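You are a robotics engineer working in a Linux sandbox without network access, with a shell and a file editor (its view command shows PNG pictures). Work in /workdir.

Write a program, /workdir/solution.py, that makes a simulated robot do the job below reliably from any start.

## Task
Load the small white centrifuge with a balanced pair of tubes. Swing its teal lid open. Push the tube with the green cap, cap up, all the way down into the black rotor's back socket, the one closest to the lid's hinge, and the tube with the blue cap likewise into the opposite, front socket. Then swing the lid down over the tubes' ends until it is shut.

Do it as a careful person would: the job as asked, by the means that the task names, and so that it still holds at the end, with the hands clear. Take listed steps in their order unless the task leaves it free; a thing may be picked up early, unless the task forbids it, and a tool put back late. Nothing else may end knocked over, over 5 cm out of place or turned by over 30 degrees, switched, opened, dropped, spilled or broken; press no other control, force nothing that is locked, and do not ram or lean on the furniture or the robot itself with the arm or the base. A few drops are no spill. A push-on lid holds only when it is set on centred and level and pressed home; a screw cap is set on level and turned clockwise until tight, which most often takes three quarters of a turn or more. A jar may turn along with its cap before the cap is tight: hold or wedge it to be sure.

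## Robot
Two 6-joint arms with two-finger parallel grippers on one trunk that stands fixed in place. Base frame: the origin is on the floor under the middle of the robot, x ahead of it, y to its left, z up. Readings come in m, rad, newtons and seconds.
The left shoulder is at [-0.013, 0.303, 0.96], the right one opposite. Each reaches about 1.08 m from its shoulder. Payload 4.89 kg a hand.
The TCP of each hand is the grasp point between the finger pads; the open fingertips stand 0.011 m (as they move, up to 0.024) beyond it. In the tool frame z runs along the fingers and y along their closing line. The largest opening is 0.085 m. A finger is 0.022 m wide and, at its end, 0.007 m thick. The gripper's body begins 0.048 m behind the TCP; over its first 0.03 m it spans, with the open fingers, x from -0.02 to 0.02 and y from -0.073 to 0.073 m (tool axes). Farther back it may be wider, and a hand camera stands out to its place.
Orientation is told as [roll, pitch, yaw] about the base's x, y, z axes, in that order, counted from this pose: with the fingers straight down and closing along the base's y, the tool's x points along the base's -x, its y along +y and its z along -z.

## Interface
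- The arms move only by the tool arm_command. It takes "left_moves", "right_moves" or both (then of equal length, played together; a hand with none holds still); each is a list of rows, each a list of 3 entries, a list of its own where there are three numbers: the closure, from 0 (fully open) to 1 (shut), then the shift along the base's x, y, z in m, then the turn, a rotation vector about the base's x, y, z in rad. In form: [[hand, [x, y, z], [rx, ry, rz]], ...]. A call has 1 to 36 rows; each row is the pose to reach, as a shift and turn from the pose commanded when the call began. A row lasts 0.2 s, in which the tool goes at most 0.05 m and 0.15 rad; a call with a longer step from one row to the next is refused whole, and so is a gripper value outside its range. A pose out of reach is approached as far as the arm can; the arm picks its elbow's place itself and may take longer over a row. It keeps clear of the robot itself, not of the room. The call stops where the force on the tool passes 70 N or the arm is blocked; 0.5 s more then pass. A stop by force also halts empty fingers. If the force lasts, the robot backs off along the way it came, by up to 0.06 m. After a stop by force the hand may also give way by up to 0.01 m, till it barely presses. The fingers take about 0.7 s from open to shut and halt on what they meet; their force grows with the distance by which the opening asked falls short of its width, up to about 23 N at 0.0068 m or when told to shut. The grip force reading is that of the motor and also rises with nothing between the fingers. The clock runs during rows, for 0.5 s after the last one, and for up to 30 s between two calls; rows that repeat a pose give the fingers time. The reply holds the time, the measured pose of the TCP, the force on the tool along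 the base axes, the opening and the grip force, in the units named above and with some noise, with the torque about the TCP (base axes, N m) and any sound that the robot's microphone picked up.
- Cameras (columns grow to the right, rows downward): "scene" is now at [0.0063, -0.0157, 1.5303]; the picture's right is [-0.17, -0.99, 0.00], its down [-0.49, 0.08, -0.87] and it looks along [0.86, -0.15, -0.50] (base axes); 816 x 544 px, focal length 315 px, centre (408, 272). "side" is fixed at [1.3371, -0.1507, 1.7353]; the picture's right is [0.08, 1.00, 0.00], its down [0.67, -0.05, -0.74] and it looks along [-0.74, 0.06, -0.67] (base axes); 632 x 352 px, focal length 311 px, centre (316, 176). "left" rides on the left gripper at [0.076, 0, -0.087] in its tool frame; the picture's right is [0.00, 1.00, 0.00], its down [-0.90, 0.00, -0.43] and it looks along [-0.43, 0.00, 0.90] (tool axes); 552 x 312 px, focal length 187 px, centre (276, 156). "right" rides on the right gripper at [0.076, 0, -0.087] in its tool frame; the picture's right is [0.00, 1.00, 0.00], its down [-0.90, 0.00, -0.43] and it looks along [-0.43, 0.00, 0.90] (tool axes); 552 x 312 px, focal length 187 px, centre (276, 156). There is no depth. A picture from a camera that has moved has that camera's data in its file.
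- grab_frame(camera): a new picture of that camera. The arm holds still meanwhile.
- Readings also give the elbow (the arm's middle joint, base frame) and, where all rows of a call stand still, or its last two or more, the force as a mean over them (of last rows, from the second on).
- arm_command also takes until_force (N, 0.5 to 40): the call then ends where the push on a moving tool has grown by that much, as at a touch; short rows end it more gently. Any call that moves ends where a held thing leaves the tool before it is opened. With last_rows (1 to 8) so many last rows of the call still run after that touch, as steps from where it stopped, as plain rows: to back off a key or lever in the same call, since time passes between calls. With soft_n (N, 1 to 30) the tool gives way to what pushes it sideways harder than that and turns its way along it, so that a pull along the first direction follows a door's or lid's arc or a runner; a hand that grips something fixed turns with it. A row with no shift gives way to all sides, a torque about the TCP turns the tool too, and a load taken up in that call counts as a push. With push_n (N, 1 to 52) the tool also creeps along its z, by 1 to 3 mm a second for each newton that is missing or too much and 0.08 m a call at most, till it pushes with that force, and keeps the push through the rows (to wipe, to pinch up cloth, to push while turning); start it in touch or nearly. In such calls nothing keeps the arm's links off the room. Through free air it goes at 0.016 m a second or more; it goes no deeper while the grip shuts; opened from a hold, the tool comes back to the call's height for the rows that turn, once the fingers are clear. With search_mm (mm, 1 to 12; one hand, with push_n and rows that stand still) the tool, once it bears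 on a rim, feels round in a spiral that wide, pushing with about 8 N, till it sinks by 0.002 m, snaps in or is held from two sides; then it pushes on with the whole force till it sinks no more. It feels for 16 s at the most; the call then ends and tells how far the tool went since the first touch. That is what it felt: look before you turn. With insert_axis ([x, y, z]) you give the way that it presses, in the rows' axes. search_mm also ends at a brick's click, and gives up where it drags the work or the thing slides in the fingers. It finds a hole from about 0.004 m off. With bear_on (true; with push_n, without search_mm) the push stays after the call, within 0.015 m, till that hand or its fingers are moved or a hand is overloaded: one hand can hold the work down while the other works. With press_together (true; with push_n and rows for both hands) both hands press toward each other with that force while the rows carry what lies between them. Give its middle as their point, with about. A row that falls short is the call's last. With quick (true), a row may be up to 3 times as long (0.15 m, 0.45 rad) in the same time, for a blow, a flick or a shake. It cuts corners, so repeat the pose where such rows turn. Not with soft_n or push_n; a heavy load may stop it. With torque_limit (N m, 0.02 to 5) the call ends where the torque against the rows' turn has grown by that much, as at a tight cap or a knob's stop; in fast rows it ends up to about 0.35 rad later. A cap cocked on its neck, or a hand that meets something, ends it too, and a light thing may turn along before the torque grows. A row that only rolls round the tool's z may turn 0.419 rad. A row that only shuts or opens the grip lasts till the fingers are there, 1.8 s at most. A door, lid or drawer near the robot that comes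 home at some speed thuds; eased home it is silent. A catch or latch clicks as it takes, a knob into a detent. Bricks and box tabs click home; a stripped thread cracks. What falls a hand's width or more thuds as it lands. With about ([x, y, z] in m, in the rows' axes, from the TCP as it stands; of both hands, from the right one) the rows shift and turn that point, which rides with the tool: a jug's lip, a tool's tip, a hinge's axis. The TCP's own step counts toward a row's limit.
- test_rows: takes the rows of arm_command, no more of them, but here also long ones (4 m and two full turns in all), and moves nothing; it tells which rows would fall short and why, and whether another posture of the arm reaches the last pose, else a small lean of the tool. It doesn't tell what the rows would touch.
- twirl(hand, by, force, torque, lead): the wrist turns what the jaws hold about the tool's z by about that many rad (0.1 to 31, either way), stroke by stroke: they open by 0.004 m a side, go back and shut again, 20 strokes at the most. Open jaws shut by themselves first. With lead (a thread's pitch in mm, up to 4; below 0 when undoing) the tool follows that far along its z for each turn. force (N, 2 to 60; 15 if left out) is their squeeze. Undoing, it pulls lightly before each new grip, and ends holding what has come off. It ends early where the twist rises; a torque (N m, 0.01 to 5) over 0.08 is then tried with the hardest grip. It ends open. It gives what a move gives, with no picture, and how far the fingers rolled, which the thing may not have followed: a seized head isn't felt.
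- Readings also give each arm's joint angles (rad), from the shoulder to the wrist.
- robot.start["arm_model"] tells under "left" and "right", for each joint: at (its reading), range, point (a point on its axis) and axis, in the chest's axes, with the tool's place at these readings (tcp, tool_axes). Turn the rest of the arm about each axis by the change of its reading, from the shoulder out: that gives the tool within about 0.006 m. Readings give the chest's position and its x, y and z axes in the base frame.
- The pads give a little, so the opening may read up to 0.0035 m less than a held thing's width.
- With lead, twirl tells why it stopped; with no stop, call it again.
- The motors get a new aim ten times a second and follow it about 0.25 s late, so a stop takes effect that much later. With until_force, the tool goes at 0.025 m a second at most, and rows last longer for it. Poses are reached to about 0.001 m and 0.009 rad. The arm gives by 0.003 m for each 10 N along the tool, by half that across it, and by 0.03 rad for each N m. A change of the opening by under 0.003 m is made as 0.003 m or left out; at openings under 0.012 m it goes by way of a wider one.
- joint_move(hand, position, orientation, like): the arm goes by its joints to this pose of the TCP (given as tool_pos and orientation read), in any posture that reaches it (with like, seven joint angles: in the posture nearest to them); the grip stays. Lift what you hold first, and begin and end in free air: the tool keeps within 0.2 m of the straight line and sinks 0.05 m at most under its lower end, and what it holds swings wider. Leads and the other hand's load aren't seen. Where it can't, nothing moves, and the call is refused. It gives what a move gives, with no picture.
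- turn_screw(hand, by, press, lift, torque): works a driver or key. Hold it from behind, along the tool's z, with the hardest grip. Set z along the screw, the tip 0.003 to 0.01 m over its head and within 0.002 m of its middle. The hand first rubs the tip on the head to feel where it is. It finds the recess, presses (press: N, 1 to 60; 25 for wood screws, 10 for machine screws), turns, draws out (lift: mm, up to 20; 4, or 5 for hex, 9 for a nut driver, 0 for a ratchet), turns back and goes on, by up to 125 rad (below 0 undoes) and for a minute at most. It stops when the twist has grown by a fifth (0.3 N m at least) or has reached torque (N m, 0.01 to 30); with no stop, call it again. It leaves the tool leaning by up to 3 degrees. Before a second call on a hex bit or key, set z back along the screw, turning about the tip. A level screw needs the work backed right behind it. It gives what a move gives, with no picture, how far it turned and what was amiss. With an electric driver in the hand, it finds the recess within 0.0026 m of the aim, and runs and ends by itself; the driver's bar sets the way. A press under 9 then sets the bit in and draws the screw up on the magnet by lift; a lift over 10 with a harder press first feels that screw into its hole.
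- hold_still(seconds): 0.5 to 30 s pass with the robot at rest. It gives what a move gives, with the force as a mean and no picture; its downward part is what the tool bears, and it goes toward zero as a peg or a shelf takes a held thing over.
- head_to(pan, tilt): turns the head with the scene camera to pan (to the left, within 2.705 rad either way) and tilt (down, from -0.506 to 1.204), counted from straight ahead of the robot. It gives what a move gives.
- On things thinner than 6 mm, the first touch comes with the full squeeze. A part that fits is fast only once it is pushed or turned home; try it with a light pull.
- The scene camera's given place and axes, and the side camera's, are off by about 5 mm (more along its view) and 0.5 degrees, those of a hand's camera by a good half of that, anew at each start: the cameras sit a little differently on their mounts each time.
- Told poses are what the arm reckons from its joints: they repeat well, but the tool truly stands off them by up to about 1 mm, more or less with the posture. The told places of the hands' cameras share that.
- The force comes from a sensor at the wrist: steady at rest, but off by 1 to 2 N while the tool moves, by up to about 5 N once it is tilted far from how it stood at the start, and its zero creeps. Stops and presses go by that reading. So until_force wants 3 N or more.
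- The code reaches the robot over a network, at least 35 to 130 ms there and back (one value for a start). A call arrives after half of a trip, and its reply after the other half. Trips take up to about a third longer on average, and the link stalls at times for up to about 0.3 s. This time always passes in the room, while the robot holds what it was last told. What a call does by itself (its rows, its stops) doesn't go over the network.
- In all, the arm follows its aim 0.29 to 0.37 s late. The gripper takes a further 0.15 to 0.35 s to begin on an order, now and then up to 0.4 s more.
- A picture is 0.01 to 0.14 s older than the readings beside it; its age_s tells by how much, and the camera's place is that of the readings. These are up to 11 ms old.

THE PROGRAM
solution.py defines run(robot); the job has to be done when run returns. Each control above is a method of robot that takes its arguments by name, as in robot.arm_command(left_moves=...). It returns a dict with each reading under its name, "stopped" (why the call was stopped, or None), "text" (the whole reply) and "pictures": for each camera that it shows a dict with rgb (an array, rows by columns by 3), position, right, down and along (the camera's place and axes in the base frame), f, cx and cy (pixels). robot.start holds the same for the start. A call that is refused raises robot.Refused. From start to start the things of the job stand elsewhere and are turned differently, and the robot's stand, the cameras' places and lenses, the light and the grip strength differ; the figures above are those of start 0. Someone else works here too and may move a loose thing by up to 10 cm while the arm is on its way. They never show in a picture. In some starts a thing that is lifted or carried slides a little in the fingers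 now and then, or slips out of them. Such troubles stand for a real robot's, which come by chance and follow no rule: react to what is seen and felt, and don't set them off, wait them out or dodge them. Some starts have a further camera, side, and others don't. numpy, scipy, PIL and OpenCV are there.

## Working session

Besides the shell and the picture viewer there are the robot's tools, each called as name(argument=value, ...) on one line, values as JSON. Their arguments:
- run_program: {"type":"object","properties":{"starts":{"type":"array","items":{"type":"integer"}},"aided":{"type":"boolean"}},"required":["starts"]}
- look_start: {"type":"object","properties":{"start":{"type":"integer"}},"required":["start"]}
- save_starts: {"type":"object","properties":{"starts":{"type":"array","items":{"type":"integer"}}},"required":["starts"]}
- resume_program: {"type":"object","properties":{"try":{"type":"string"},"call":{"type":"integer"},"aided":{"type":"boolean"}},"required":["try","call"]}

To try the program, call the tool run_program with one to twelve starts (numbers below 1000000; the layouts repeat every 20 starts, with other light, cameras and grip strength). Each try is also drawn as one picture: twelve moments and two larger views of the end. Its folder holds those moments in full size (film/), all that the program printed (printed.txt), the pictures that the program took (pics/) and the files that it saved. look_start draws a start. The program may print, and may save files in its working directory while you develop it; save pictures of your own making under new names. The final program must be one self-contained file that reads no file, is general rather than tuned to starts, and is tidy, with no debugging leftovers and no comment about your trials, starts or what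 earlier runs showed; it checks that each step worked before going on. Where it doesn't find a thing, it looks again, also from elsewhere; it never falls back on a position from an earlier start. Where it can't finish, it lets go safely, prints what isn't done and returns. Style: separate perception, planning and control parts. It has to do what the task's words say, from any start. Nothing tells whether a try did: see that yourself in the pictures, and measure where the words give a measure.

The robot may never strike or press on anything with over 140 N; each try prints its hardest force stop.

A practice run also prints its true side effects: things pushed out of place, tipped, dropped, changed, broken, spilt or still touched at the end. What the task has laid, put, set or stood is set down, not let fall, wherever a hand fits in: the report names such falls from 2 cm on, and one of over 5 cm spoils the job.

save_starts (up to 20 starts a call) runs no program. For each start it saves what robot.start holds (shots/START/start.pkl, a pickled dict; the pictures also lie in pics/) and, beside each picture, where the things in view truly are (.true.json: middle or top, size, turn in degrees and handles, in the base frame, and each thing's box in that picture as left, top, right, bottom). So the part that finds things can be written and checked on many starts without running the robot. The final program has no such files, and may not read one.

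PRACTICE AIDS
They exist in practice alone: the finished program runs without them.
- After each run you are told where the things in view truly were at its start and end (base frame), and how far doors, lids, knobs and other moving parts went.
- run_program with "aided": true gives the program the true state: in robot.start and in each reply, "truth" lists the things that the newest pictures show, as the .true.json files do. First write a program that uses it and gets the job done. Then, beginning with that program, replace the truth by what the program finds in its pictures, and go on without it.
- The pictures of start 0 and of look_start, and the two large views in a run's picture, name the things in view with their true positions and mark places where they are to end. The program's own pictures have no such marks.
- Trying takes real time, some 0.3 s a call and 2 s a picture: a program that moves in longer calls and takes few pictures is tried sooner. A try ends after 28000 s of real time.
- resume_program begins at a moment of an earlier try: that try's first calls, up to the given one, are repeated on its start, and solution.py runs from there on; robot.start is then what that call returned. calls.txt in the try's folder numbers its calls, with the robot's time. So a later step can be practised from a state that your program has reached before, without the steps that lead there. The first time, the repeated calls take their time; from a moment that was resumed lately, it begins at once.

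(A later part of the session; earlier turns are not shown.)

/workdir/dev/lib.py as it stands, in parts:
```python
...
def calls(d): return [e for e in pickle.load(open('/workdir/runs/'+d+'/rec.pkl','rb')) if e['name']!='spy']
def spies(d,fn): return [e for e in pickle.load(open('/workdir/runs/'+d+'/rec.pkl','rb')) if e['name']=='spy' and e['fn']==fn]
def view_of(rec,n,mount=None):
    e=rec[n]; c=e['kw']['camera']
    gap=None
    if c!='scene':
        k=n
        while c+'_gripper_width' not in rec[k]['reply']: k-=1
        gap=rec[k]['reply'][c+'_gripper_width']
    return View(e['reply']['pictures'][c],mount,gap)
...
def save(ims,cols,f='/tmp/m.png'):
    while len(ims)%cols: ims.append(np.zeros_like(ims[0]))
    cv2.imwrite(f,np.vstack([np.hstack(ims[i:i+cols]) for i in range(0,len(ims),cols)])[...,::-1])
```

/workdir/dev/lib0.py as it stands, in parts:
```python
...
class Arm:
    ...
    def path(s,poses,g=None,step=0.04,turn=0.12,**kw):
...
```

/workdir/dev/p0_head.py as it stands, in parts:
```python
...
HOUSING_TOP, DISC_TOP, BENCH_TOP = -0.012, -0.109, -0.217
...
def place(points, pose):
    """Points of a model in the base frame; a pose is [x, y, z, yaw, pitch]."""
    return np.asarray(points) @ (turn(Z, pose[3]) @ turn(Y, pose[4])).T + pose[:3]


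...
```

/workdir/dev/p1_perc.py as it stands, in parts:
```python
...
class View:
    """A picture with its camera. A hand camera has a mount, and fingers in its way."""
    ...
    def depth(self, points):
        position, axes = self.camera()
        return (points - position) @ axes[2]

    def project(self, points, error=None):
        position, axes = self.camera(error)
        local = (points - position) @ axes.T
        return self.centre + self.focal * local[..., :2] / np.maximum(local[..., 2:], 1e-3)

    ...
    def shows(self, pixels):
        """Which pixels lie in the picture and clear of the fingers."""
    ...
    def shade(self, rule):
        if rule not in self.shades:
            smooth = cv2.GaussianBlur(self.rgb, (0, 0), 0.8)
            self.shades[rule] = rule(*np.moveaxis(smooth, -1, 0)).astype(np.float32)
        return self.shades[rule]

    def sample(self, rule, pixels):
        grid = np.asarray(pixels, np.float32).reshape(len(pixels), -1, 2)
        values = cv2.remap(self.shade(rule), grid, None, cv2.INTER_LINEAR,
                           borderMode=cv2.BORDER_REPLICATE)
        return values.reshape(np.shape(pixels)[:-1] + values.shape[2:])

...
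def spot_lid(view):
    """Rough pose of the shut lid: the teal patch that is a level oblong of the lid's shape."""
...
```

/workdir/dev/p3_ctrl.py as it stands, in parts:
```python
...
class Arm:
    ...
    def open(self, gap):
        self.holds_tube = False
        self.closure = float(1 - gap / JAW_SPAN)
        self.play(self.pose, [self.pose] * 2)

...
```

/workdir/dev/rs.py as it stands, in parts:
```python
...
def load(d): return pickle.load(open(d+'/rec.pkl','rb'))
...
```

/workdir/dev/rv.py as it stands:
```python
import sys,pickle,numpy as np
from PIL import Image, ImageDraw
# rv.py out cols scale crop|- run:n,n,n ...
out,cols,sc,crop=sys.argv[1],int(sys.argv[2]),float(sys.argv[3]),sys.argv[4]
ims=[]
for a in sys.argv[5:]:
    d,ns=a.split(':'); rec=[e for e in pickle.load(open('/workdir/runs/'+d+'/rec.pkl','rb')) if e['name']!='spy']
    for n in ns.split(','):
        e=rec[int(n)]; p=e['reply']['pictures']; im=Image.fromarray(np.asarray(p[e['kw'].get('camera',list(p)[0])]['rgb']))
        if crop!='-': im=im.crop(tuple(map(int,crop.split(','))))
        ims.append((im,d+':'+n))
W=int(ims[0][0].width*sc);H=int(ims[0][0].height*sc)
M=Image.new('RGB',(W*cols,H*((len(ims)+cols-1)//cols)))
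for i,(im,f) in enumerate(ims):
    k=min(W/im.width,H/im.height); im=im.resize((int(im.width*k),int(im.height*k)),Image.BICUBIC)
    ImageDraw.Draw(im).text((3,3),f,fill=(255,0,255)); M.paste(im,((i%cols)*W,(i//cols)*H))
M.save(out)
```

```bash
cd /workdir/dev && python3 ev.py 012_ | cut -c1-260 | grep -v open_lid; tail -n 3 ../runs/012_*/printed.txt | grep -v '^$'
```

```text
   34 inspect_rotor 41 search_bench g[ 0.364 -0.19   0.822](1.9) grip:18 52 pick 58 insert 
   59 inspect_rotor g[ 0.818 -0.151  0.927](1.5) grip:18 66 pick 72 insert 74 push_home 
   78 inspect_rotor g[ 0.941 -0.151  0.927](1.6) 85 search_bench b[ 0.364 -0.07   0.822](1.8) grip:15 96 pick 102 insert 104 push_home 
   108 inspect_rotor g[ 0.941 -0.151  0.927](1.5) b[ 0.817 -0.15   0.927](1.6) 
   115 shut_lid lid:89.2 lid:-0.4
   34 inspect_rotor 41 search_bench g[ 0.534 -0.191  0.822](1.9) grip:18 52 pick 58 insert 
   59 inspect_rotor g[ 0.971 -0.178  0.86 ][0.79 0.61 0.  ](1.2) grip:None
   34 inspect_rotor 41 search_bench g[ 0.47  -0.141  0.821](1.9) grip:15 52 pick 58 insert 60 push_home 
   64 inspect_rotor g[ 0.941 -0.199  0.926](1.7) 71 search_bench b[ 0.47  -0.021  0.821](1.6) grip:15 82 pick 88 insert 
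   89 inspect_rotor g[ 0.941 -0.199  0.926](1.7) b[ 0.96  -0.229  0.861][ 1.   -0.02  0.  ](1.1) grip:None
   34 inspect_rotor 41 search_bench g[ 0.471 -0.333  0.822](1.9) grip:15 52 pick 58 insert 
   59 inspect_rotor g[ 0.881 -0.307  0.853][-0.95 -0.3  -0.  ](1.3) grip:None
   34 inspect_rotor 41 search_bench g[ 0.471 -0.073  0.825](1.9) grip:22 52 pick 58 insert 
   59 inspect_rotor g[ 0.981 -0.13   0.86 ][0.55 0.84 0.  ](1.4) grip:None
/012_start31 
   34 inspect_rotor 41 search_bench g[ 0.614 -0.141  0.824](1.8) g[ 0.614 -0.141  0.824](1.8) grip:22 52 pick 59 insert 
   60 inspect_rotor g[ 0.982 -0.139  0.863][ 0.99 -0.14 -0.  ](1.6) grip:None
   34 inspect_rotor 41 search_bench g[ 0.546 -0.189  0.824](1.9) grip:18 52 pick 58 insert 
   59 inspect_rotor g[ 0.941 -0.151  0.929](1.6) grip:18 66 pick 72 push_home 
   76 inspect_rotor g[ 0.941 -0.151  0.929](1.6) 83 search_bench b[ 0.546 -0.07   0.824](1.9) grip:15 96 pick 102 insert 104 push_home 
   108 inspect_rotor g[ 0.941 -0.152  0.929](1.6) b[ 0.816 -0.149  0.929](1.5) 
   115 shut_lid lid:89.0 lid:-0.4
==> ../runs/012_start26/printed.txt <==
DROP 0 25 -0.281
==> ../runs/012_start27/printed.txt <==
DROP 0 26 -0.185
Stopped: the green tube lies where the hand can't take it. Not done: load the green tube, load the blue tube, shut the lid.
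==> ../runs/012_start28/printed.txt <==
DROP 1 25 -0.227
Stopped: the blue tube lies where the hand can't take it. Not done: load the blue tube, shut the lid.
==> ../runs/012_start29/printed.txt <==
DROP 0 26 -0.147
Stopped: the green tube lies where the hand can't take it. Not done: load the green tube, load the blue tube, shut the lid.
==> ../runs/012_start30/printed.txt <==
DROP 0 29 -0.103
Stopped: the green tube lies where the hand can't take it. Not done: load the green tube, load the blue tube, shut the lid.
==> ../runs/012_start31/printed.txt <==
Stopped: the centrifuge wasn't found. Not done: open the lid, load the green tube, load the blue tube, shut the lid.
==> ../runs/012_start32/printed.txt <==
DROP 0 30 -0.144
Stopped: the green tube lies where the hand can't take it. Not done: load the green tube, load the blue tube, shut the lid.
==> ../runs/012_start33/printed.txt <==
DROP 0 25 -0.102
```

```bash
cd /workdir/dev && python3 rs.py ../runs/012_start31; ls ../shots; python3 rv.py /tmp/m.png 2 0.9 - 012_start31:0,2,8 012_start30:0
```

```text
      spy spot_lid [] None dt 0.0
1 1 find_centrifuge r  [ 0.3188 -0.2213  1.418 ] F [0.  0.  0.1] w 0.0853  
2   look scene find_centrifuge
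      spy spot_lid [] None dt 0.0
3 3 find_centrifuge r  [ 0.3188 -0.2213  1.418 ] F [ 0.2 -0.2  0.1] w 0.0853  
4   look scene find_centrifuge
      spy spot_lid [] None dt 0.0
5 4 find_centrifuge r  [ 0.3188 -0.2213  1.418 ] F [-0.1 -0.1  0.1] w 0.0853  
6   look scene find_centrifuge
      spy spot_lid [] None dt 0.0
7 6 find_centrifuge r  [ 0.3188 -0.2213  1.418 ] F [ 0.1 -0.2  0. ] w 0.0853  
8   look scene find_centrifuge
      spy spot_lid [] None dt 0.0
9 7 find_centrifuge r  [ 0.3188 -0.2213  1.418 ] F [0.1 0.1 0. ] w 0.0853  
10   look scene find_centrifuge
      spy spot_lid [] None dt 0.0
0
1
10
11
12
13
14
15
16
17
18
19
2
3
4
5
6
7
8
9
```

View /tmp/m.png

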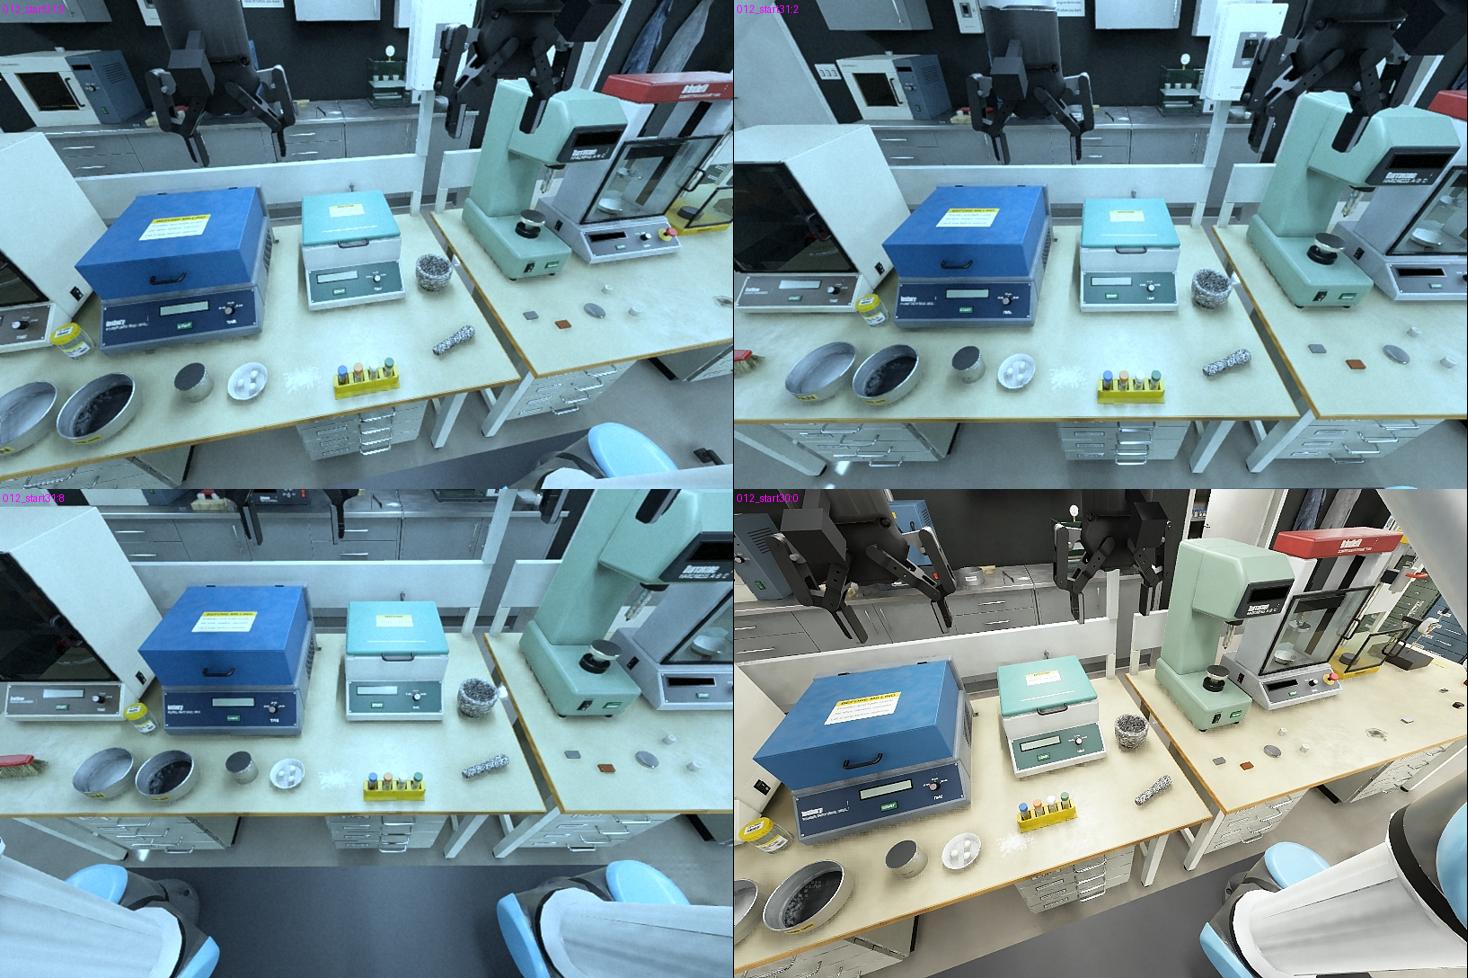

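save_starts(starts=[31,100,101,102,103,104,105,106,107,108,109,110,111,112,113,114,115,116,117,118])

```text
shots/31: start.pkl, pics/000_scene.true.json, pics/000_right.true.json, pics/000_left.true.json, pics/000_side.true.json
shots/100: start.pkl, pics/000_scene.true.json, pics/000_right.true.json, pics/000_left.true.json, pics/000_side.true.json
shots/101: start.pkl, pics/000_scene.true.json, pics/000_right.true.json, pics/000_left.true.json, pics/000_side.true.json
shots/102: start.pkl, pics/000_scene.true.json, pics/000_right.true.json, pics/000_left.true.json, pics/000_side.true.json
shots/103: start.pkl, pics/000_scene.true.json, pics/000_right.true.json, pics/000_left.true.json, pics/000_side.true.json
shots/104: start.pkl, pics/000_scene.true.json, pics/000_right.true.json, pics/000_left.true.json, pics/000_side.true.json
shots/105: start.pkl, pics/000_scene.true.json, pics/000_right.true.json, pics/000_left.true.json, pics/000_side.true.json
shots/106: start.pkl, pics/000_scene.true.json, pics/000_right.true.json, pics/000_left.true.json, pics/000_side.true.json
shots/107: start.pkl, pics/000_scene.true.json, pics/000_right.true.json, pics/000_left.true.json, pics/000_side.true.json
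shots/108: start.pkl, pics/000_scene.true.json, pics/000_right.true.json, pics/000_left.true.json, pics/000_side.true.json
shots/109: start.pkl, pics/000_scene.true.json, pics/000_right.true.json, pics/000_left.true.json, pics/000_side.true.json
shots/110: start.pkl, pics/000_scene.true.json, pics/000_right.true.json, pics/000_left.true.json, pics/000_side.true.json
shots/111: start.pkl, pics/000_scene.true.json, pics/000_right.true.json, pics/000_left.true.json, pics/000_side.true.json
shots/112: start.pkl, pics/000_scene.true.json, pics/000_right.true.json, pics/000_left.true.json, pics/000_side.true.json
shots/113: start.pkl, pics/000_scene.true.json, pics/000_right.true.json, pics/000_left.true.json, pics/000_side.true.json
shots/114: start.pkl, pics/000_scene.true.json, pics/000_right.true.json, pics/000_left.true.json, pics/000_side.true.json
shots/115: start.pkl, pics/000_scene.true.json, pics/000_right.true.json, pics/000_left.true.json, pics/000_side.true.json
shots/116: start.pkl, pics/000_scene.true.json, pics/000_right.true.json, pics/000_left.true.json, pics/000_side.true.json
shots/117: start.pkl, pics/000_scene.true.json, pics/000_right.true.json, pics/000_left.true.json, pics/000_side.true.json
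shots/118: start.pkl, pics/000_scene.true.json, pics/000_right.true.json, pics/000_left.true.json, pics/000_side.true.json
```

save_starts(starts=[119,120,121,122,123,124,125,126,127,128,129,130,131,132,133,134,135,136,137,138])

```text
shots/119: start.pkl, pics/000_scene.true.json, pics/000_right.true.json, pics/000_left.true.json, pics/000_side.true.json
shots/120: start.pkl, pics/000_scene.true.json, pics/000_right.true.json, pics/000_left.true.json, pics/000_side.true.json
shots/121: start.pkl, pics/000_scene.true.json, pics/000_right.true.json, pics/000_left.true.json, pics/000_side.true.json
shots/122: start.pkl, pics/000_scene.true.json, pics/000_right.true.json, pics/000_left.true.json, pics/000_side.true.json
shots/123: start.pkl, pics/000_scene.true.json, pics/000_right.true.json, pics/000_left.true.json, pics/000_side.true.json
shots/124: start.pkl, pics/000_scene.true.json, pics/000_right.true.json, pics/000_left.true.json, pics/000_side.true.json
shots/125: start.pkl, pics/000_scene.true.json, pics/000_right.true.json, pics/000_left.true.json, pics/000_side.true.json
shots/126: start.pkl, pics/000_scene.true.json, pics/000_right.true.json, pics/000_left.true.json, pics/000_side.true.json
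shots/127: start.pkl, pics/000_scene.true.json, pics/000_right.true.json, pics/000_left.true.json, pics/000_side.true.json
shots/128: start.pkl, pics/000_scene.true.json, pics/000_right.true.json, pics/000_left.true.json, pics/000_side.true.json
shots/129: start.pkl, pics/000_scene.true.json, pics/000_right.true.json, pics/000_left.true.json, pics/000_side.true.json
shots/130: start.pkl, pics/000_scene.true.json, pics/000_right.true.json, pics/000_left.true.json, pics/000_side.true.json
shots/131: start.pkl, pics/000_scene.true.json, pics/000_right.true.json, pics/000_left.true.json, pics/000_side.true.json
shots/132: start.pkl, pics/000_scene.true.json, pics/000_right.true.json, pics/000_left.true.json, pics/000_side.true.json
shots/133: start.pkl, pics/000_scene.true.json, pics/000_right.true.json, pics/000_left.true.json, pics/000_side.true.json
shots/134: start.pkl, pics/000_scene.true.json, pics/000_right.true.json, pics/000_left.true.json, pics/000_side.true.json
shots/135: start.pkl, pics/000_scene.true.json, pics/000_right.true.json, pics/000_left.true.json, pics/000_side.true.json
shots/136: start.pkl, pics/000_scene.true.json, pics/000_right.true.json, pics/000_left.true.json, pics/000_side.true.json
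shots/137: start.pkl, pics/000_scene.true.json, pics/000_right.true.json, pics/000_left.true.json, pics/000_side.true.json
shots/138: start.pkl, pics/000_scene.true.json, pics/000_right.true.json, pics/000_left.true.json, pics/000_side.true.json
```

save_starts(starts=[139,140,141,142,143,144,145,146,147,148,149,150,151,152,153,154,155,156,157,158])

```text
shots/139: start.pkl, pics/000_scene.true.json, pics/000_right.true.json, pics/000_left.true.json, pics/000_side.true.json
shots/140: start.pkl, pics/000_scene.true.json, pics/000_right.true.json, pics/000_left.true.json, pics/000_side.true.json
shots/141: start.pkl, pics/000_scene.true.json, pics/000_right.true.json, pics/000_left.true.json, pics/000_side.true.json
shots/142: start.pkl, pics/000_scene.true.json, pics/000_right.true.json, pics/000_left.true.json, pics/000_side.true.json
shots/143: start.pkl, pics/000_scene.true.json, pics/000_right.true.json, pics/000_left.true.json, pics/000_side.true.json
shots/144: start.pkl, pics/000_scene.true.json, pics/000_right.true.json, pics/000_left.true.json, pics/000_side.true.json
shots/145: start.pkl, pics/000_scene.true.json, pics/000_right.true.json, pics/000_left.true.json, pics/000_side.true.json
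shots/146: start.pkl, pics/000_scene.true.json, pics/000_right.true.json, pics/000_left.true.json, pics/000_side.true.json
shots/147: start.pkl, pics/000_scene.true.json, pics/000_right.true.json, pics/000_left.true.json, pics/000_side.true.json
shots/148: start.pkl, pics/000_scene.true.json, pics/000_right.true.json, pics/000_left.true.json, pics/000_side.true.json
shots/149: start.pkl, pics/000_scene.true.json, pics/000_right.true.json, pics/000_left.true.json, pics/000_side.true.json
shots/150: start.pkl, pics/000_scene.true.json, pics/000_right.true.json, pics/000_left.true.json, pics/000_side.true.json
shots/151: start.pkl, pics/000_scene.true.json, pics/000_right.true.json, pics/000_left.true.json, pics/000_side.true.json
shots/152: start.pkl, pics/000_scene.true.json, pics/000_right.true.json, pics/000_left.true.json, pics/000_side.true.json
shots/153: start.pkl, pics/000_scene.true.json, pics/000_right.true.json, pics/000_left.true.json, pics/000_side.true.json
shots/154: start.pkl, pics/000_scene.true.json, pics/000_right.true.json, pics/000_left.true.json, pics/000_side.true.json
shots/155: start.pkl, pics/000_scene.true.json, pics/000_right.true.json, pics/000_left.true.json, pics/000_side.true.json
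shots/156: start.pkl, pics/000_scene.true.json, pics/000_right.true.json, pics/000_left.true.json, pics/000_side.true.json
shots/157: start.pkl, pics/000_scene.true.json, pics/000_right.true.json, pics/000_left.true.json, pics/000_side.true.json
shots/158: start.pkl, pics/000_scene.true.json, pics/000_right.true.json, pics/000_left.true.json, pics/000_side.true.json
```

save_starts(starts=[159,160,161,162,163,164,165,166,167,168,169,170,171,172,173,174,175,176,177,178])

```text
shots/159: start.pkl, pics/000_scene.true.json, pics/000_right.true.json, pics/000_left.true.json, pics/000_side.true.json
shots/160: start.pkl, pics/000_scene.true.json, pics/000_right.true.json, pics/000_left.true.json, pics/000_side.true.json
shots/161: start.pkl, pics/000_scene.true.json, pics/000_right.true.json, pics/000_left.true.json, pics/000_side.true.json
shots/162: start.pkl, pics/000_scene.true.json, pics/000_right.true.json, pics/000_left.true.json, pics/000_side.true.json
shots/163: start.pkl, pics/000_scene.true.json, pics/000_right.true.json, pics/000_left.true.json, pics/000_side.true.json
shots/164: start.pkl, pics/000_scene.true.json, pics/000_right.true.json, pics/000_left.true.json, pics/000_side.true.json
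shots/165: start.pkl, pics/000_scene.true.json, pics/000_right.true.json, pics/000_left.true.json, pics/000_side.true.json
shots/166: start.pkl, pics/000_scene.true.json, pics/000_right.true.json, pics/000_left.true.json, pics/000_side.true.json
shots/167: start.pkl, pics/000_scene.true.json, pics/000_right.true.json, pics/000_left.true.json, pics/000_side.true.json
shots/168: start.pkl, pics/000_scene.true.json, pics/000_right.true.json, pics/000_left.true.json, pics/000_side.true.json
shots/169: start.pkl, pics/000_scene.true.json, pics/000_right.true.json, pics/000_left.true.json, pics/000_side.true.json
shots/170: start.pkl, pics/000_scene.true.json, pics/000_right.true.json, pics/000_left.true.json, pics/000_side.true.json
shots/171: start.pkl, pics/000_scene.true.json, pics/000_right.true.json, pics/000_left.true.json, pics/000_side.true.json
shots/172: start.pkl, pics/000_scene.true.json, pics/000_right.true.json, pics/000_left.true.json, pics/000_side.true.json
shots/173: start.pkl, pics/000_scene.true.json, pics/000_right.true.json, pics/000_left.true.json, pics/000_side.true.json
shots/174: start.pkl, pics/000_scene.true.json, pics/000_right.true.json, pics/000_left.true.json, pics/000_side.true.json
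shots/175: start.pkl, pics/000_scene.true.json, pics/000_right.true.json, pics/000_left.true.json, pics/000_side.true.json
shots/176: start.pkl, pics/000_scene.true.json, pics/000_right.true.json, pics/000_left.true.json, pics/000_side.true.json
shots/177: start.pkl, pics/000_scene.true.json, pics/000_right.true.json, pics/000_left.true.json, pics/000_side.true.json
shots/178: start.pkl, pics/000_scene.true.json, pics/000_right.true.json, pics/000_left.true.json, pics/000_side.true.json
```

```bash
cd /workdir/dev && cat > w1.py <<'E'
from lib import *
import glob,os,json
S=sorted(int(os.path.basename(d)) for d in glob.glob('../shots/*'))
def st(s): return pickle.load(open('../shots/%d/start.pkl'%s,'rb'))
def truth(s,name):
    for c in ('scene','side'):
        t=json.load(open('../shots/%d/pics/000_%s.true.json'%(s,c)))
        t=t if isinstance(t,list) else t.get('things',t)
        for x in t:
            if x['name']==name: return x
if __name__=='__main__':
    rows=[]
    for s in S:
        p=st(s)['pictures']; m={c:np.asarray(p[c]['rgb'],float).reshape(-1,3).mean(0) for c in ('scene','left','right')}
        ok=spot_lid(View(p['scene'])) is not None
        rows.append((s,ok,*[x for c in m for x in (m[c][1],m[c][0]/m[c][1],m[c][2]/m[c][1])]))
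    R=np.array(rows); np.set_printoptions(precision=2)
    print('fail',R[R[:,1]==0][:,0]); print(np.percentile(R[:,2:],[0,5,25,50,75,95,100],axis=0))
    o=np.argsort(R[:,4]-R[:,3]); print(R[o[:6]]); print(R[o[-10:]]); o2=np.argsort(R[:,2]); print(R[o2[:4]]); print(R[o2[-3:]])
    o3=np.argsort(R[:,3]+R[:,4]); print(R[o3[:3]]); print(R[o3[-3:]])
    pick=[int(R[i,0]) for i in [*o[:2],*o[-2:],*o2[:2],o2[-1],o3[0],o3[-1]]]; print(pick)
    ims=[]
    for s in pick:
        p=st(s)['pictures']; a=cv2.resize(np.asarray(p['scene']['rgb']),(408,272)); b=cv2.resize(np.asarray(p['right']['rgb']),(408,230)); ims.append(np.vstack([a,b]))
    save(ims[:8],4)
E
python3 w1.py
```

```text
fail [ 31. 115.]
[[ 99.59   0.77   0.85 104.77   0.84   0.82 106.22   0.93   0.84]
 [111.36   0.92   0.88 113.88   0.93   0.88 110.42   0.95   0.88]
 [123.24   0.96   0.91 126.09   0.97   0.9  120.2    0.97   0.9 ]
 [130.11   0.98   0.93 133.13   0.99   0.92 128.74   0.99   0.93]
 [137.8    1.     0.95 142.16   1.01   0.94 138.19   1.01   0.95]
 [152.02   1.03   0.99 160.49   1.03   0.98 157.76   1.03   0.99]
 [167.16   1.08   1.08 181.98   1.12   1.02 168.77   1.1    1.03]]
[[115.     0.   148.14   1.08   0.86 119.61   1.03   0.88 156.45   0.98   0.92]
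 [120.     1.   123.5    1.04   0.85 153.57   0.95   0.9  138.78   1.01   0.86]
 [ 13.     1.   127.56   1.02   0.85 126.02   1.12   0.82 120.06   0.99   0.89]
 [  2.     1.    99.59   1.03   0.88 126.26   1.03   0.89 120.18   1.     0.9 ]
 [129.     1.   135.28   1.02   0.87 143.5    0.96   0.88 127.48   1.03   0.91]
 [119.     1.   137.58   1.03   0.88 118.45   1.02   0.88 124.52   1.     0.89]]
[[132.     1.   128.57   0.94   0.98 120.9    1.02   0.93 142.91   1.01   0.95]
 [116.     1.   135.92   0.94   0.98 155.74   0.96   0.96 131.09   0.99   0.94]
 [143.     1.   121.81   0.95   1.   129.51   0.96   0.98 137.94   0.96   0.99]
 [177.     1.   140.82   0.93   0.98 129.73   0.96   0.94 152.41   0.96   0.94]
 [  9.     1.   116.56   0.93   0.99 111.83   0.92   0.98 121.65   0.96   0.98]
 [160.     1.   141.39   0.92   0.99 140.59   0.96   0.96 133.46   1.     0.96]
 [152.     1.   152.07   0.89   0.98 166.64   0.84   1.02 113.06   0.93   0.96]
 [173.     1.   118.02   0.91   1.03 137.87   0.97   0.98 122.16   0.96   0.99]
 [166.     1.   167.16   0.89   1.02 142.96   1.02   0.96 129.33   0.96   1.03]
 [ 31.     0.   136.72   0.77   1.08 122.45   0.98   0.96 127.     0.98   0.96]]
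[[  2.     1.    99.59   1.03   0.88 126.26   1.03   0.89 120.18   1.     0.9 ]
 [ 16.     1.   105.62   0.99   0.92 153.59   0.96   0.92 130.1    1.     0.9 ]
 [148.     1.   107.4    0.95   0.98 128.2    0.96   0.98 126.46   0.97   0.98]
 [123.     1.   109.39   0.97   0.94 134.47   1.01   0.89 137.46   0.99   0.91]]
[[130.     1.   157.61   0.97   0.9  123.78   1.03   0.9  119.75   1.03   0.87]
 [ 15.     1.   159.23   1.     0.92 142.51   1.04   0.91 141.12   0.99   0.93]
 [166.     1.   167.16   0.89   1.02 142.96   1.02   0.96 129.33   0.96   1.03]]
[[147.     1.   145.8    0.92   0.93 126.93   0.95   0.94 125.29   0.94   0.97]
 [151.     1.   127.32   0.95   0.9  134.04   0.98   0.9  126.96   1.     0.89]
 [ 31.     0.   136.72   0.77   1.08 122.45   0.98   0.96 127.     0.98   0.96]]
[[169.     1.   124.64   0.99   0.97 134.05   0.99   0.92 153.72   1.     0.94]
 [155.     1.   131.23   1.02   0.94 130.3    0.93   0.94 106.22   0.99   0.95]
 [165.     1.   130.19   1.03   0.94 126.11   1.02   0.92 160.77   0.98   0.95]]
[115, 120, 166, 31, 2, 16, 166, 147, 165]
```

View /tmp/m.png

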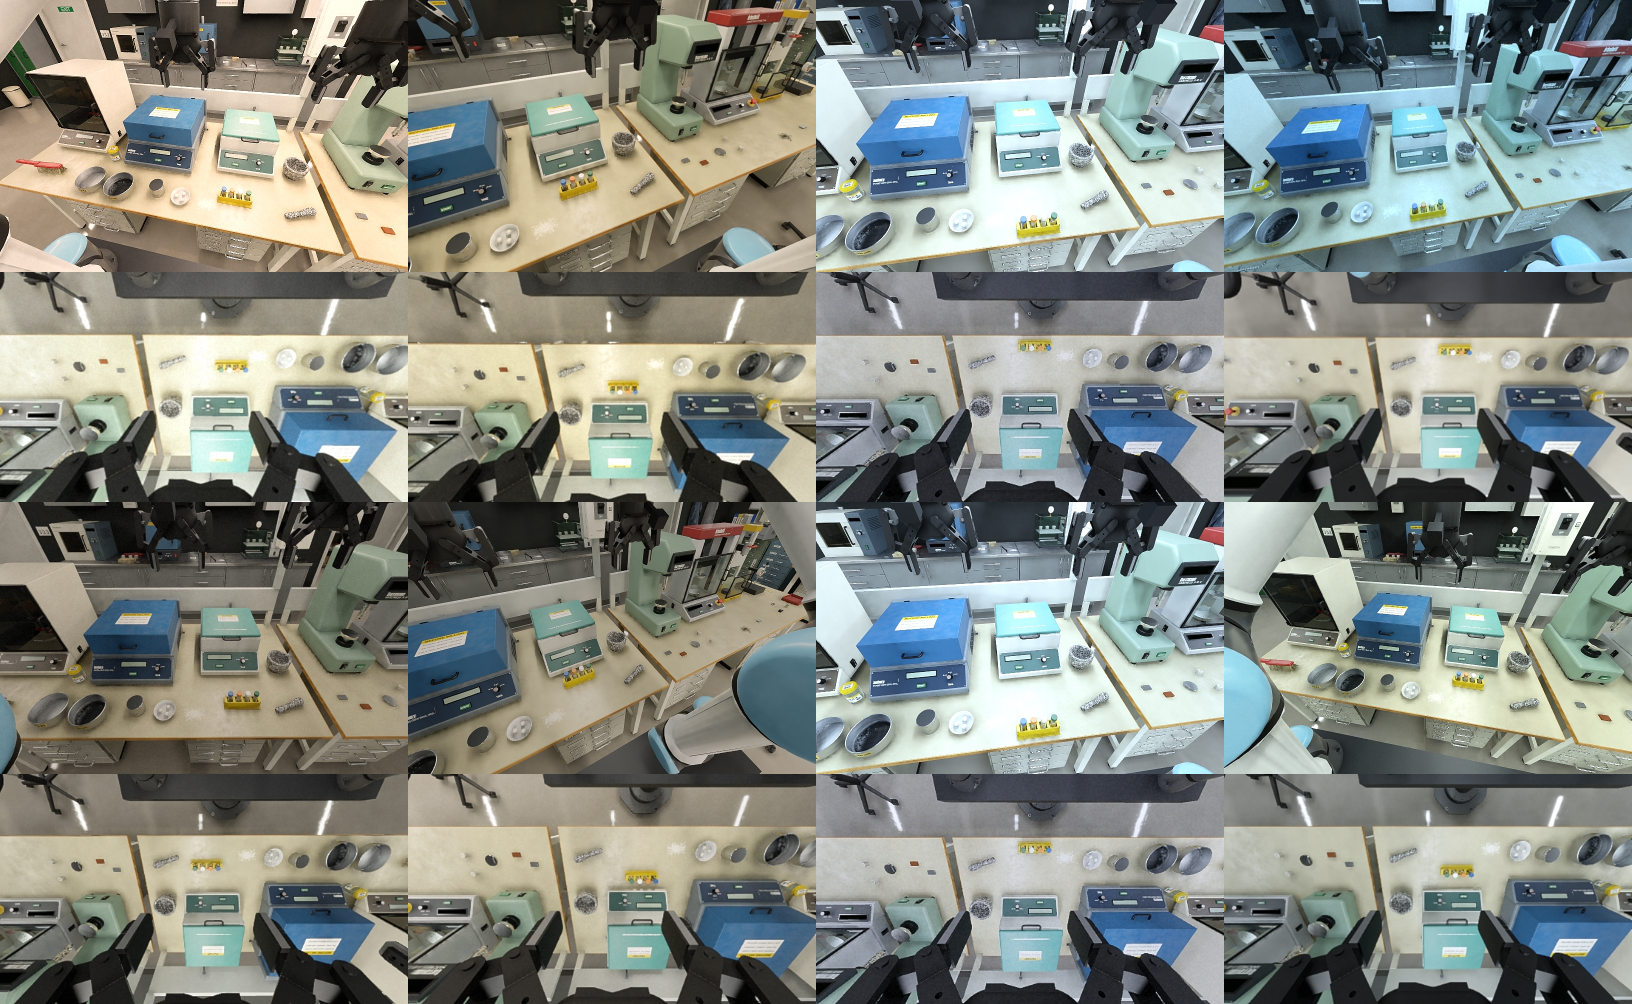

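```bash
cd /workdir/dev && cat > w2.py <<'E'
from w1 import *
np.set_printoptions(precision=3)
# constancy within a start: bench colour seen by the hand camera
for d in ('011_start13','011_start16'):
    rec=calls(d); H=spies(d,'fit_shut_lid')[-1]['out']['pose']; out=[]
    for n,e in enumerate(rec):
        if e['name']=='grab_frame':
            v=view_of(rec,n); px=v.project(place([[-0.46,0.13,BENCH_TOP]],H))
            if v.shows(px)[0] and v.depth(place([[-0.46,0.13,BENCH_TOP]],H))[0]>0.05:
                x,y=px[0].astype(int); out.append((n,v.rgb[y-3:y+4,x-3:x+4].mean((0,1)).round(),v.rgb.mean().round()))
    print(d,*out[:9],sep='\n')
def est_mean(im): return im.reshape(-1,3).mean(0)
def est_edge(im):
    g=cv2.GaussianBlur(im,(0,0),1.5); return np.hypot(cv2.Sobel(g,-1,1,0),cv2.Sobel(g,-1,0,1)).reshape(-1,3).mean(0)
def est_grey(im):
    p=cv2.GaussianBlur(im,(0,0),1.5).reshape(-1,3)[::7]; p=p[(p.max(1)<240)&(p.min(1)>25)]
    return np.exp(np.median(np.log(p)-np.log(p[:,1:2]),axis=0))*np.median(p[:,1])
for cam in ('scene','right'):
  res={k:[] for k in ('none','mean','edge','grey')}; E={k:[] for k in res}
  for s in S:
    p=st(s)['pictures'][cam]; v=View(p); t=truth(s,'centrifuge lid'); c=np.array(t['centre'])
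    pts=c+np.array([[-0.11,y,0.011] for y in (-0.06,0,0.06)]); col=np.median(v.sample(full_colour,v.project(pts)[:,None])[:,0],0)*255
    if cam=='right' and col[1]<1.1*col[0]: continue
    for k,f in (('none',lambda im:np.ones(3)*130),('mean',est_mean),('edge',est_edge),('grey',est_grey)):
        e=f(v.rgb); q=col/e; res[k].append((q[0]/q[1],q[2]/q[1],q[1])); E[k].append(e/e[1])
  for k in res: print(cam,k,len(res[k]),np.median(res[k],0),np.std(res[k],0),np.min(res[k],0),np.max(res[k],0),np.median(E[k],0))
E
python3 w2.py
```

```text
011_start13
(5, array([172., 165., 135.], dtype=float32), np.float32(114.0))
(40, array([163., 165., 154.], dtype=float32), np.float32(91.0))
(43, array([218., 213., 180.], dtype=float32), np.float32(134.0))
(45, array([166., 173., 165.], dtype=float32), np.float32(125.0))
(49, array([39., 61., 90.], dtype=float32), np.float32(123.0))
(51, array([201., 196., 164.], dtype=float32), np.float32(127.0))
(55, array([198., 193., 163.], dtype=float32), np.float32(105.0))
(70, array([169., 171., 159.], dtype=float32), np.float32(93.0))
(73, array([191., 187., 157.], dtype=float32), np.float32(116.0))
011_start16
(5, array([188., 179., 151.], dtype=float32), np.float32(125.0))
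(40, array([174., 177., 168.], dtype=float32), np.float32(111.0))
(43, array([184., 175., 151.], dtype=float32), np.float32(126.0))
(45, array([204., 193., 141.], dtype=float32), np.float32(140.0))
(49, array([ 92., 101., 105.], dtype=float32), np.float32(135.0))
(51, array([231., 161.,  80.], dtype=float32), np.float32(145.0))
(55, array([213., 204., 172.], dtype=float32), np.float32(122.0))
(70, array([158., 162., 154.], dtype=float32), np.float32(102.0))
(73, array([200., 191., 164.], dtype=float32), np.float32(137.0))
scene none 100 [0.863 0.98  1.641] [0.046 0.023 0.131] [0.69  0.916 1.268] [0.987 1.051 1.938] [1. 1. 1.]
scene mean 100 [0.88  1.051 1.633] [0.032 0.022 0.089] [0.764 0.972 1.452] [0.946 1.099 1.891] [0.982 1.    0.933]
scene edge 100 [0.857 0.971 6.561] [0.036 0.011 0.408] [0.729 0.945 5.71 ] [0.954 0.994 7.774] [1.006 1.    1.009]
scene grey 100 [0.864 1.05  1.574] [0.031 0.025 0.103] [0.752 0.967 1.348] [0.922 1.109 1.808] [0.998 1.    0.932]
right none 93 [0.844 0.976 1.618] [0.035 0.026 0.155] [0.719 0.918 1.288] [0.909 1.048 1.944] [1. 1. 1.]
right mean 93 [0.848 1.05  1.607] [0.035 0.013 0.092] [0.75  1.014 1.301] [0.939 1.082 1.878] [0.989 1.    0.931]
right edge 93 [0.824 0.999 6.028] [0.033 0.013 0.331] [0.725 0.964 5.228] [0.895 1.025 7.063] [1.018 1.    0.98 ]
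right grey 93 [0.826 1.058 1.554] [0.035 0.018 0.102] [0.725 1.011 1.254] [0.917 1.105 1.799] [1.014 1.    0.925]
```

```bash
cd /workdir/dev && cat > w3.py <<'E'
from w1 import *
def est_edge(im):
    g=cv2.GaussianBlur(im,(0,0),1.5); return np.hypot(cv2.Sobel(g,-1,1,0),cv2.Sobel(g,-1,0,1)).reshape(-1,3).mean(0)
L=[]
for s in S:
    p=st(s)['pictures']['scene']; v=View(p); t=truth(s,'centrifuge lid'); c=np.array(t['centre'])
    pts=c+np.array([[-0.11,y,0.011] for y in (-0.06,0,0.06)]); col=np.median(v.sample(full_colour,v.project(pts)[:,None])[:,0],0)*255
    e=est_edge(v.rgb); e/=e[1]; q=col/e; L.append((q[0]/q[1],s,col.round(),e))
L.sort(key=lambda x:-x[0])
for l in L[:6]+L[-3:]: print(l)
ims=[]
for s in (31,115,L[0][1],L[1][1],166,152):
    p=st(s)['pictures']['scene']; v=View(p); print(s,np.percentile(v.rgb.reshape(-1,3),[1,10,50,90,99,99.9],axis=0).T.tolist())
    e=est_edge(v.rgb); e/=e[1]; v.rgb=v.rgb/e; c=v.project(np.array(truth(s,'centrifuge lid')['centre'])).astype(int)
    sl=np.s_[c[1]-70:c[1]+130,c[0]-130:c[0]+130]
    t=np.clip(v.shade(tealness)*1000+60,0,255)
    ims.append(np.vstack([np.clip(v.rgb[sl],0,255),np.dstack([t[sl]]*3)]).astype(np.uint8))
save(ims,6)
E
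python3 w3.py
```

```text
(np.float32(0.95356697), 115, array([242., 245., 232.], dtype=float32), array([1.0349, 1.    , 0.9788], dtype=float32))
(np.float32(0.94389206), 10, array([228., 244., 237.], dtype=float32), array([0.991 , 1.    , 1.0075], dtype=float32))
(np.float32(0.93774235), 167, array([226., 238., 234.], dtype=float32), array([1.0139, 1.    , 1.0191], dtype=float32))
(np.float32(0.9193433), 113, array([234., 252., 247.], dtype=float32), array([1.0105, 1.    , 0.9934], dtype=float32))
(np.float32(0.9130039), 105, array([218., 238., 232.], dtype=float32), array([1.0047, 1.    , 0.9909], dtype=float32))
(np.float32(0.9121749), 145, array([199., 214., 206.], dtype=float32), array([1.0239, 1.    , 1.0113], dtype=float32))
(np.float32(0.79325855), 104, array([149., 189., 181.], dtype=float32), array([0.9958, 1.    , 0.9983], dtype=float32))
(np.float32(0.78332096), 152, array([172., 232., 237.], dtype=float32), array([0.9492, 1.    , 1.0381], dtype=float32))
(np.float32(0.7290107), 177, array([151., 214., 218.], dtype=float32), array([0.9703, 1.    , 1.0498], dtype=float32))
31 [[6.0, 25.0, 106.0, 180.0, 201.0, 216.0], [13.0, 38.0, 136.0, 224.0, 251.0, 255.0], [16.0, 44.0, 149.0, 237.0, 255.0, 255.0]]
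115 [[15.0, 45.0, 171.0, 255.0, 255.0, 255.0], [11.0, 41.0, 155.0, 236.0, 255.0, 255.0], [5.0, 33.0, 132.0, 205.0, 237.0, 255.0]]
115 [[15.0, 45.0, 171.0, 255.0, 255.0, 255.0], [11.0, 41.0, 155.0, 236.0, 255.0, 255.0], [5.0, 33.0, 132.0, 205.0, 237.0, 255.0]]
10 [[14.0, 42.0, 151.0, 226.0, 241.0, 252.0], [13.0, 42.0, 148.0, 221.0, 239.0, 253.0], [10.0, 35.0, 130.0, 198.0, 231.0, 248.0]]
166 [[15.0, 45.0, 158.0, 234.0, 254.0, 255.0], [20.0, 53.0, 175.0, 251.0, 255.0, 255.0], [21.0, 58.0, 184.0, 251.0, 255.0, 255.0]]
152 [[13.0, 35.0, 145.0, 215.0, 241.0, 255.0], [18.0, 44.0, 162.0, 231.0, 255.0, 255.0], [18.0, 44.0, 160.0, 228.0, 255.0, 255.0]]
```

View /tmp/m.png

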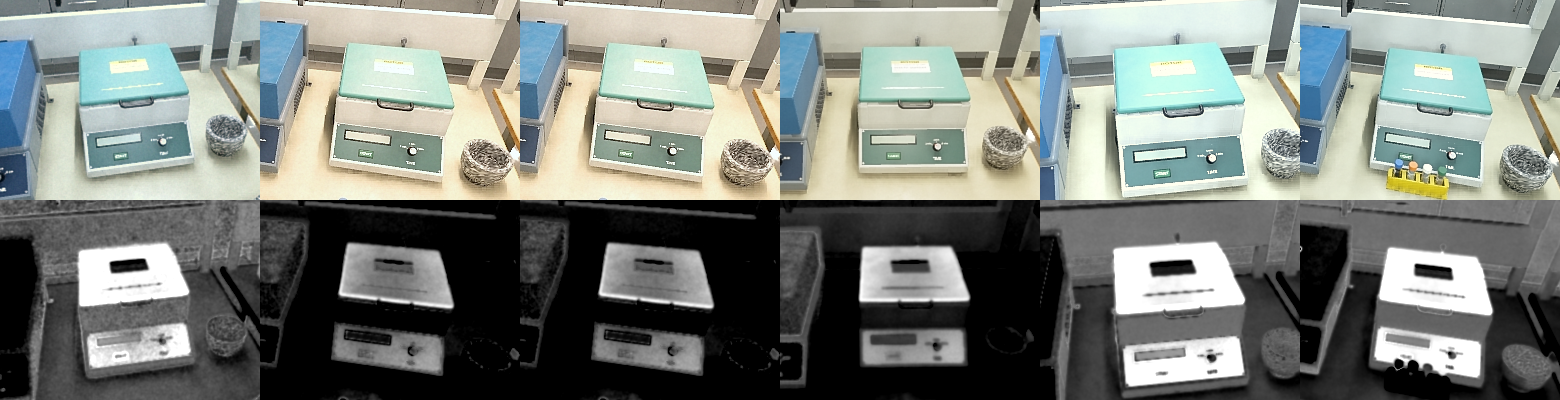

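```bash
cd /workdir/dev && cat > w4.py <<'E'
from w1 import *
np.set_printoptions(precision=3)
def mk(lo,hi,it=0):
    def f(im):
        p=cv2.GaussianBlur(im,(0,0),1.5)[::3,::3].reshape(-1,3); b=p.mean(1); p=p[(b>lo)&(b<hi)]
        L=np.log(np.maximum(p,1)); L-=L.mean(1,keepdims=True); m=np.median(L,0)
        for _ in range(it):
            k=np.linalg.norm(L-m,axis=1)<0.08; m=np.median(L[k],0)
        return np.exp(m-m[1])
    return f
F={'none':lambda im:np.ones(3),'20-200':mk(20,200),'30-150':mk(30,150),'40-130':mk(40,130),'20-100':mk(20,100),'60-160':mk(60,160),'30-150i':mk(30,150,3)}
for cam in ('scene','right','left'):
  res={k:[] for k in F}
  for s in S:
    p=st(s)['pictures'][cam]; v=View(p,None,None if cam=='scene' else 0.085); t=truth(s,'centrifuge lid'); c=np.array(t['centre'])
    P=[c+np.array([[-0.07,y,0.011] for y in np.linspace(-.1,.1,9)]), c+np.array([[-0.15,y,-0.06] for y in np.linspace(-.1,.1,9)])]
    if not all(v.shows(v.project(q)).mean()>0.5 for q in P): continue
    cols=[np.median(v.sample(full_colour,v.project(q)[:,None])[:,0][v.shows(v.project(q))],0)*255 for q in P]
    for k,f in F.items():
        e=f(v.rgb); res[k].append([x for col in cols for x in ((col/e)[0]/col[1],(col/e)[2]/col[1])])
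  for k in res: print(cam,k,len(res[k]),np.median(res[k],0),np.std(res[k],0),np.min(res[k],0),np.max(res[k],0))
E
python3 w4.py
```

```text
scene none 100 [0.807 0.973 0.992 0.952] [0.042 0.03  0.036 0.034] [0.637 0.894 0.783 0.872] [0.957 1.106 1.094 1.114]
scene 20-200 100 [0.816 1.039 1.008 1.019] [0.025 0.021 0.012 0.016] [0.742 0.942 0.983 0.962] [0.892 1.083 1.034 1.058]
scene 30-150 100 [0.822 1.029 1.015 1.01 ] [0.024 0.023 0.014 0.017] [0.748 0.913 0.98  0.932] [0.9   1.082 1.055 1.053]
scene 40-130 100 [0.821 1.025 1.014 1.005] [0.025 0.022 0.014 0.017] [0.748 0.907 0.983 0.925] [0.909 1.073 1.062 1.044]
scene 20-100 100 [0.825 1.021 1.019 1.001] [0.028 0.03  0.022 0.025] [0.756 0.898 0.981 0.917] [0.924 1.087 1.095 1.058]
scene 60-160 100 [0.819 1.035 1.011 1.016] [0.024 0.018 0.012 0.014] [0.743 0.938 0.982 0.957] [0.89  1.078 1.036 1.043]
scene 30-150i 100 [0.815 1.016 1.007 0.997] [0.025 0.022 0.014 0.017] [0.745 0.907 0.975 0.926] [0.895 1.073 1.053 1.044]
right none 95 [0.781 0.973 0.994 0.956] [0.035 0.03  0.025 0.03 ] [0.705 0.904 0.949 0.879] [0.903 1.051 1.098 1.043]
right 20-200 95 [0.772 1.048 0.983 1.032] [0.026 0.021 0.013 0.018] [0.711 0.985 0.943 0.978] [0.845 1.117 1.02  1.082]
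right 30-150 95 [0.779 1.026 0.996 1.008] [0.027 0.025 0.018 0.021] [0.715 0.961 0.937 0.954] [0.854 1.118 1.033 1.076]
right 40-130 95 [0.787 1.019 1.003 1.002] [0.027 0.024 0.017 0.021] [0.722 0.944 0.944 0.937] [0.863 1.097 1.039 1.051]
right 20-100 95 [0.787 1.006 1.004 0.989] [0.026 0.03  0.019 0.026] [0.727 0.933 0.938 0.926] [0.87  1.098 1.053 1.056]
right 60-160 95 [0.77  1.046 0.977 1.029] [0.028 0.021 0.018 0.019] [0.708 0.982 0.94  0.971] [0.845 1.119 1.029 1.073]
right 30-150i 95 [0.769 1.041 0.976 1.025] [0.03  0.029 0.021 0.026] [0.702 0.945 0.932 0.939] [0.845 1.124 1.032 1.087]
left none 38 [0.819 0.972 0.999 0.953] [0.035 0.023 0.029 0.022] [0.734 0.92  0.909 0.909] [0.909 1.03  1.039 1.008]
left 20-200 38 [0.803 1.059 0.979 1.036] [0.021 0.015 0.01  0.014] [0.761 1.028 0.957 1.01 ] [0.878 1.095 1.01  1.081]
left 30-150 38 [0.812 1.047 0.99  1.025] [0.024 0.02  0.016 0.019] [0.761 1.01  0.949 0.984] [0.889 1.089 1.023 1.075]
left 40-130 38 [0.817 1.042 1.003 1.016] [0.025 0.02  0.019 0.02 ] [0.758 1.    0.957 0.978] [0.888 1.078 1.03  1.059]
left 20-100 38 [0.823 1.015 1.004 0.991] [0.022 0.029 0.018 0.027] [0.773 0.949 0.951 0.936] [0.886 1.085 1.036 1.071]
left 60-160 38 [0.796 1.061 0.971 1.036] [0.025 0.015 0.014 0.014] [0.757 1.016 0.953 0.997] [0.886 1.088 1.019 1.073]
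left 30-150i 38 [0.791 1.061 0.961 1.036] [0.024 0.02  0.016 0.019] [0.745 1.001 0.939 0.979] [0.882 1.096 1.015 1.082]
```

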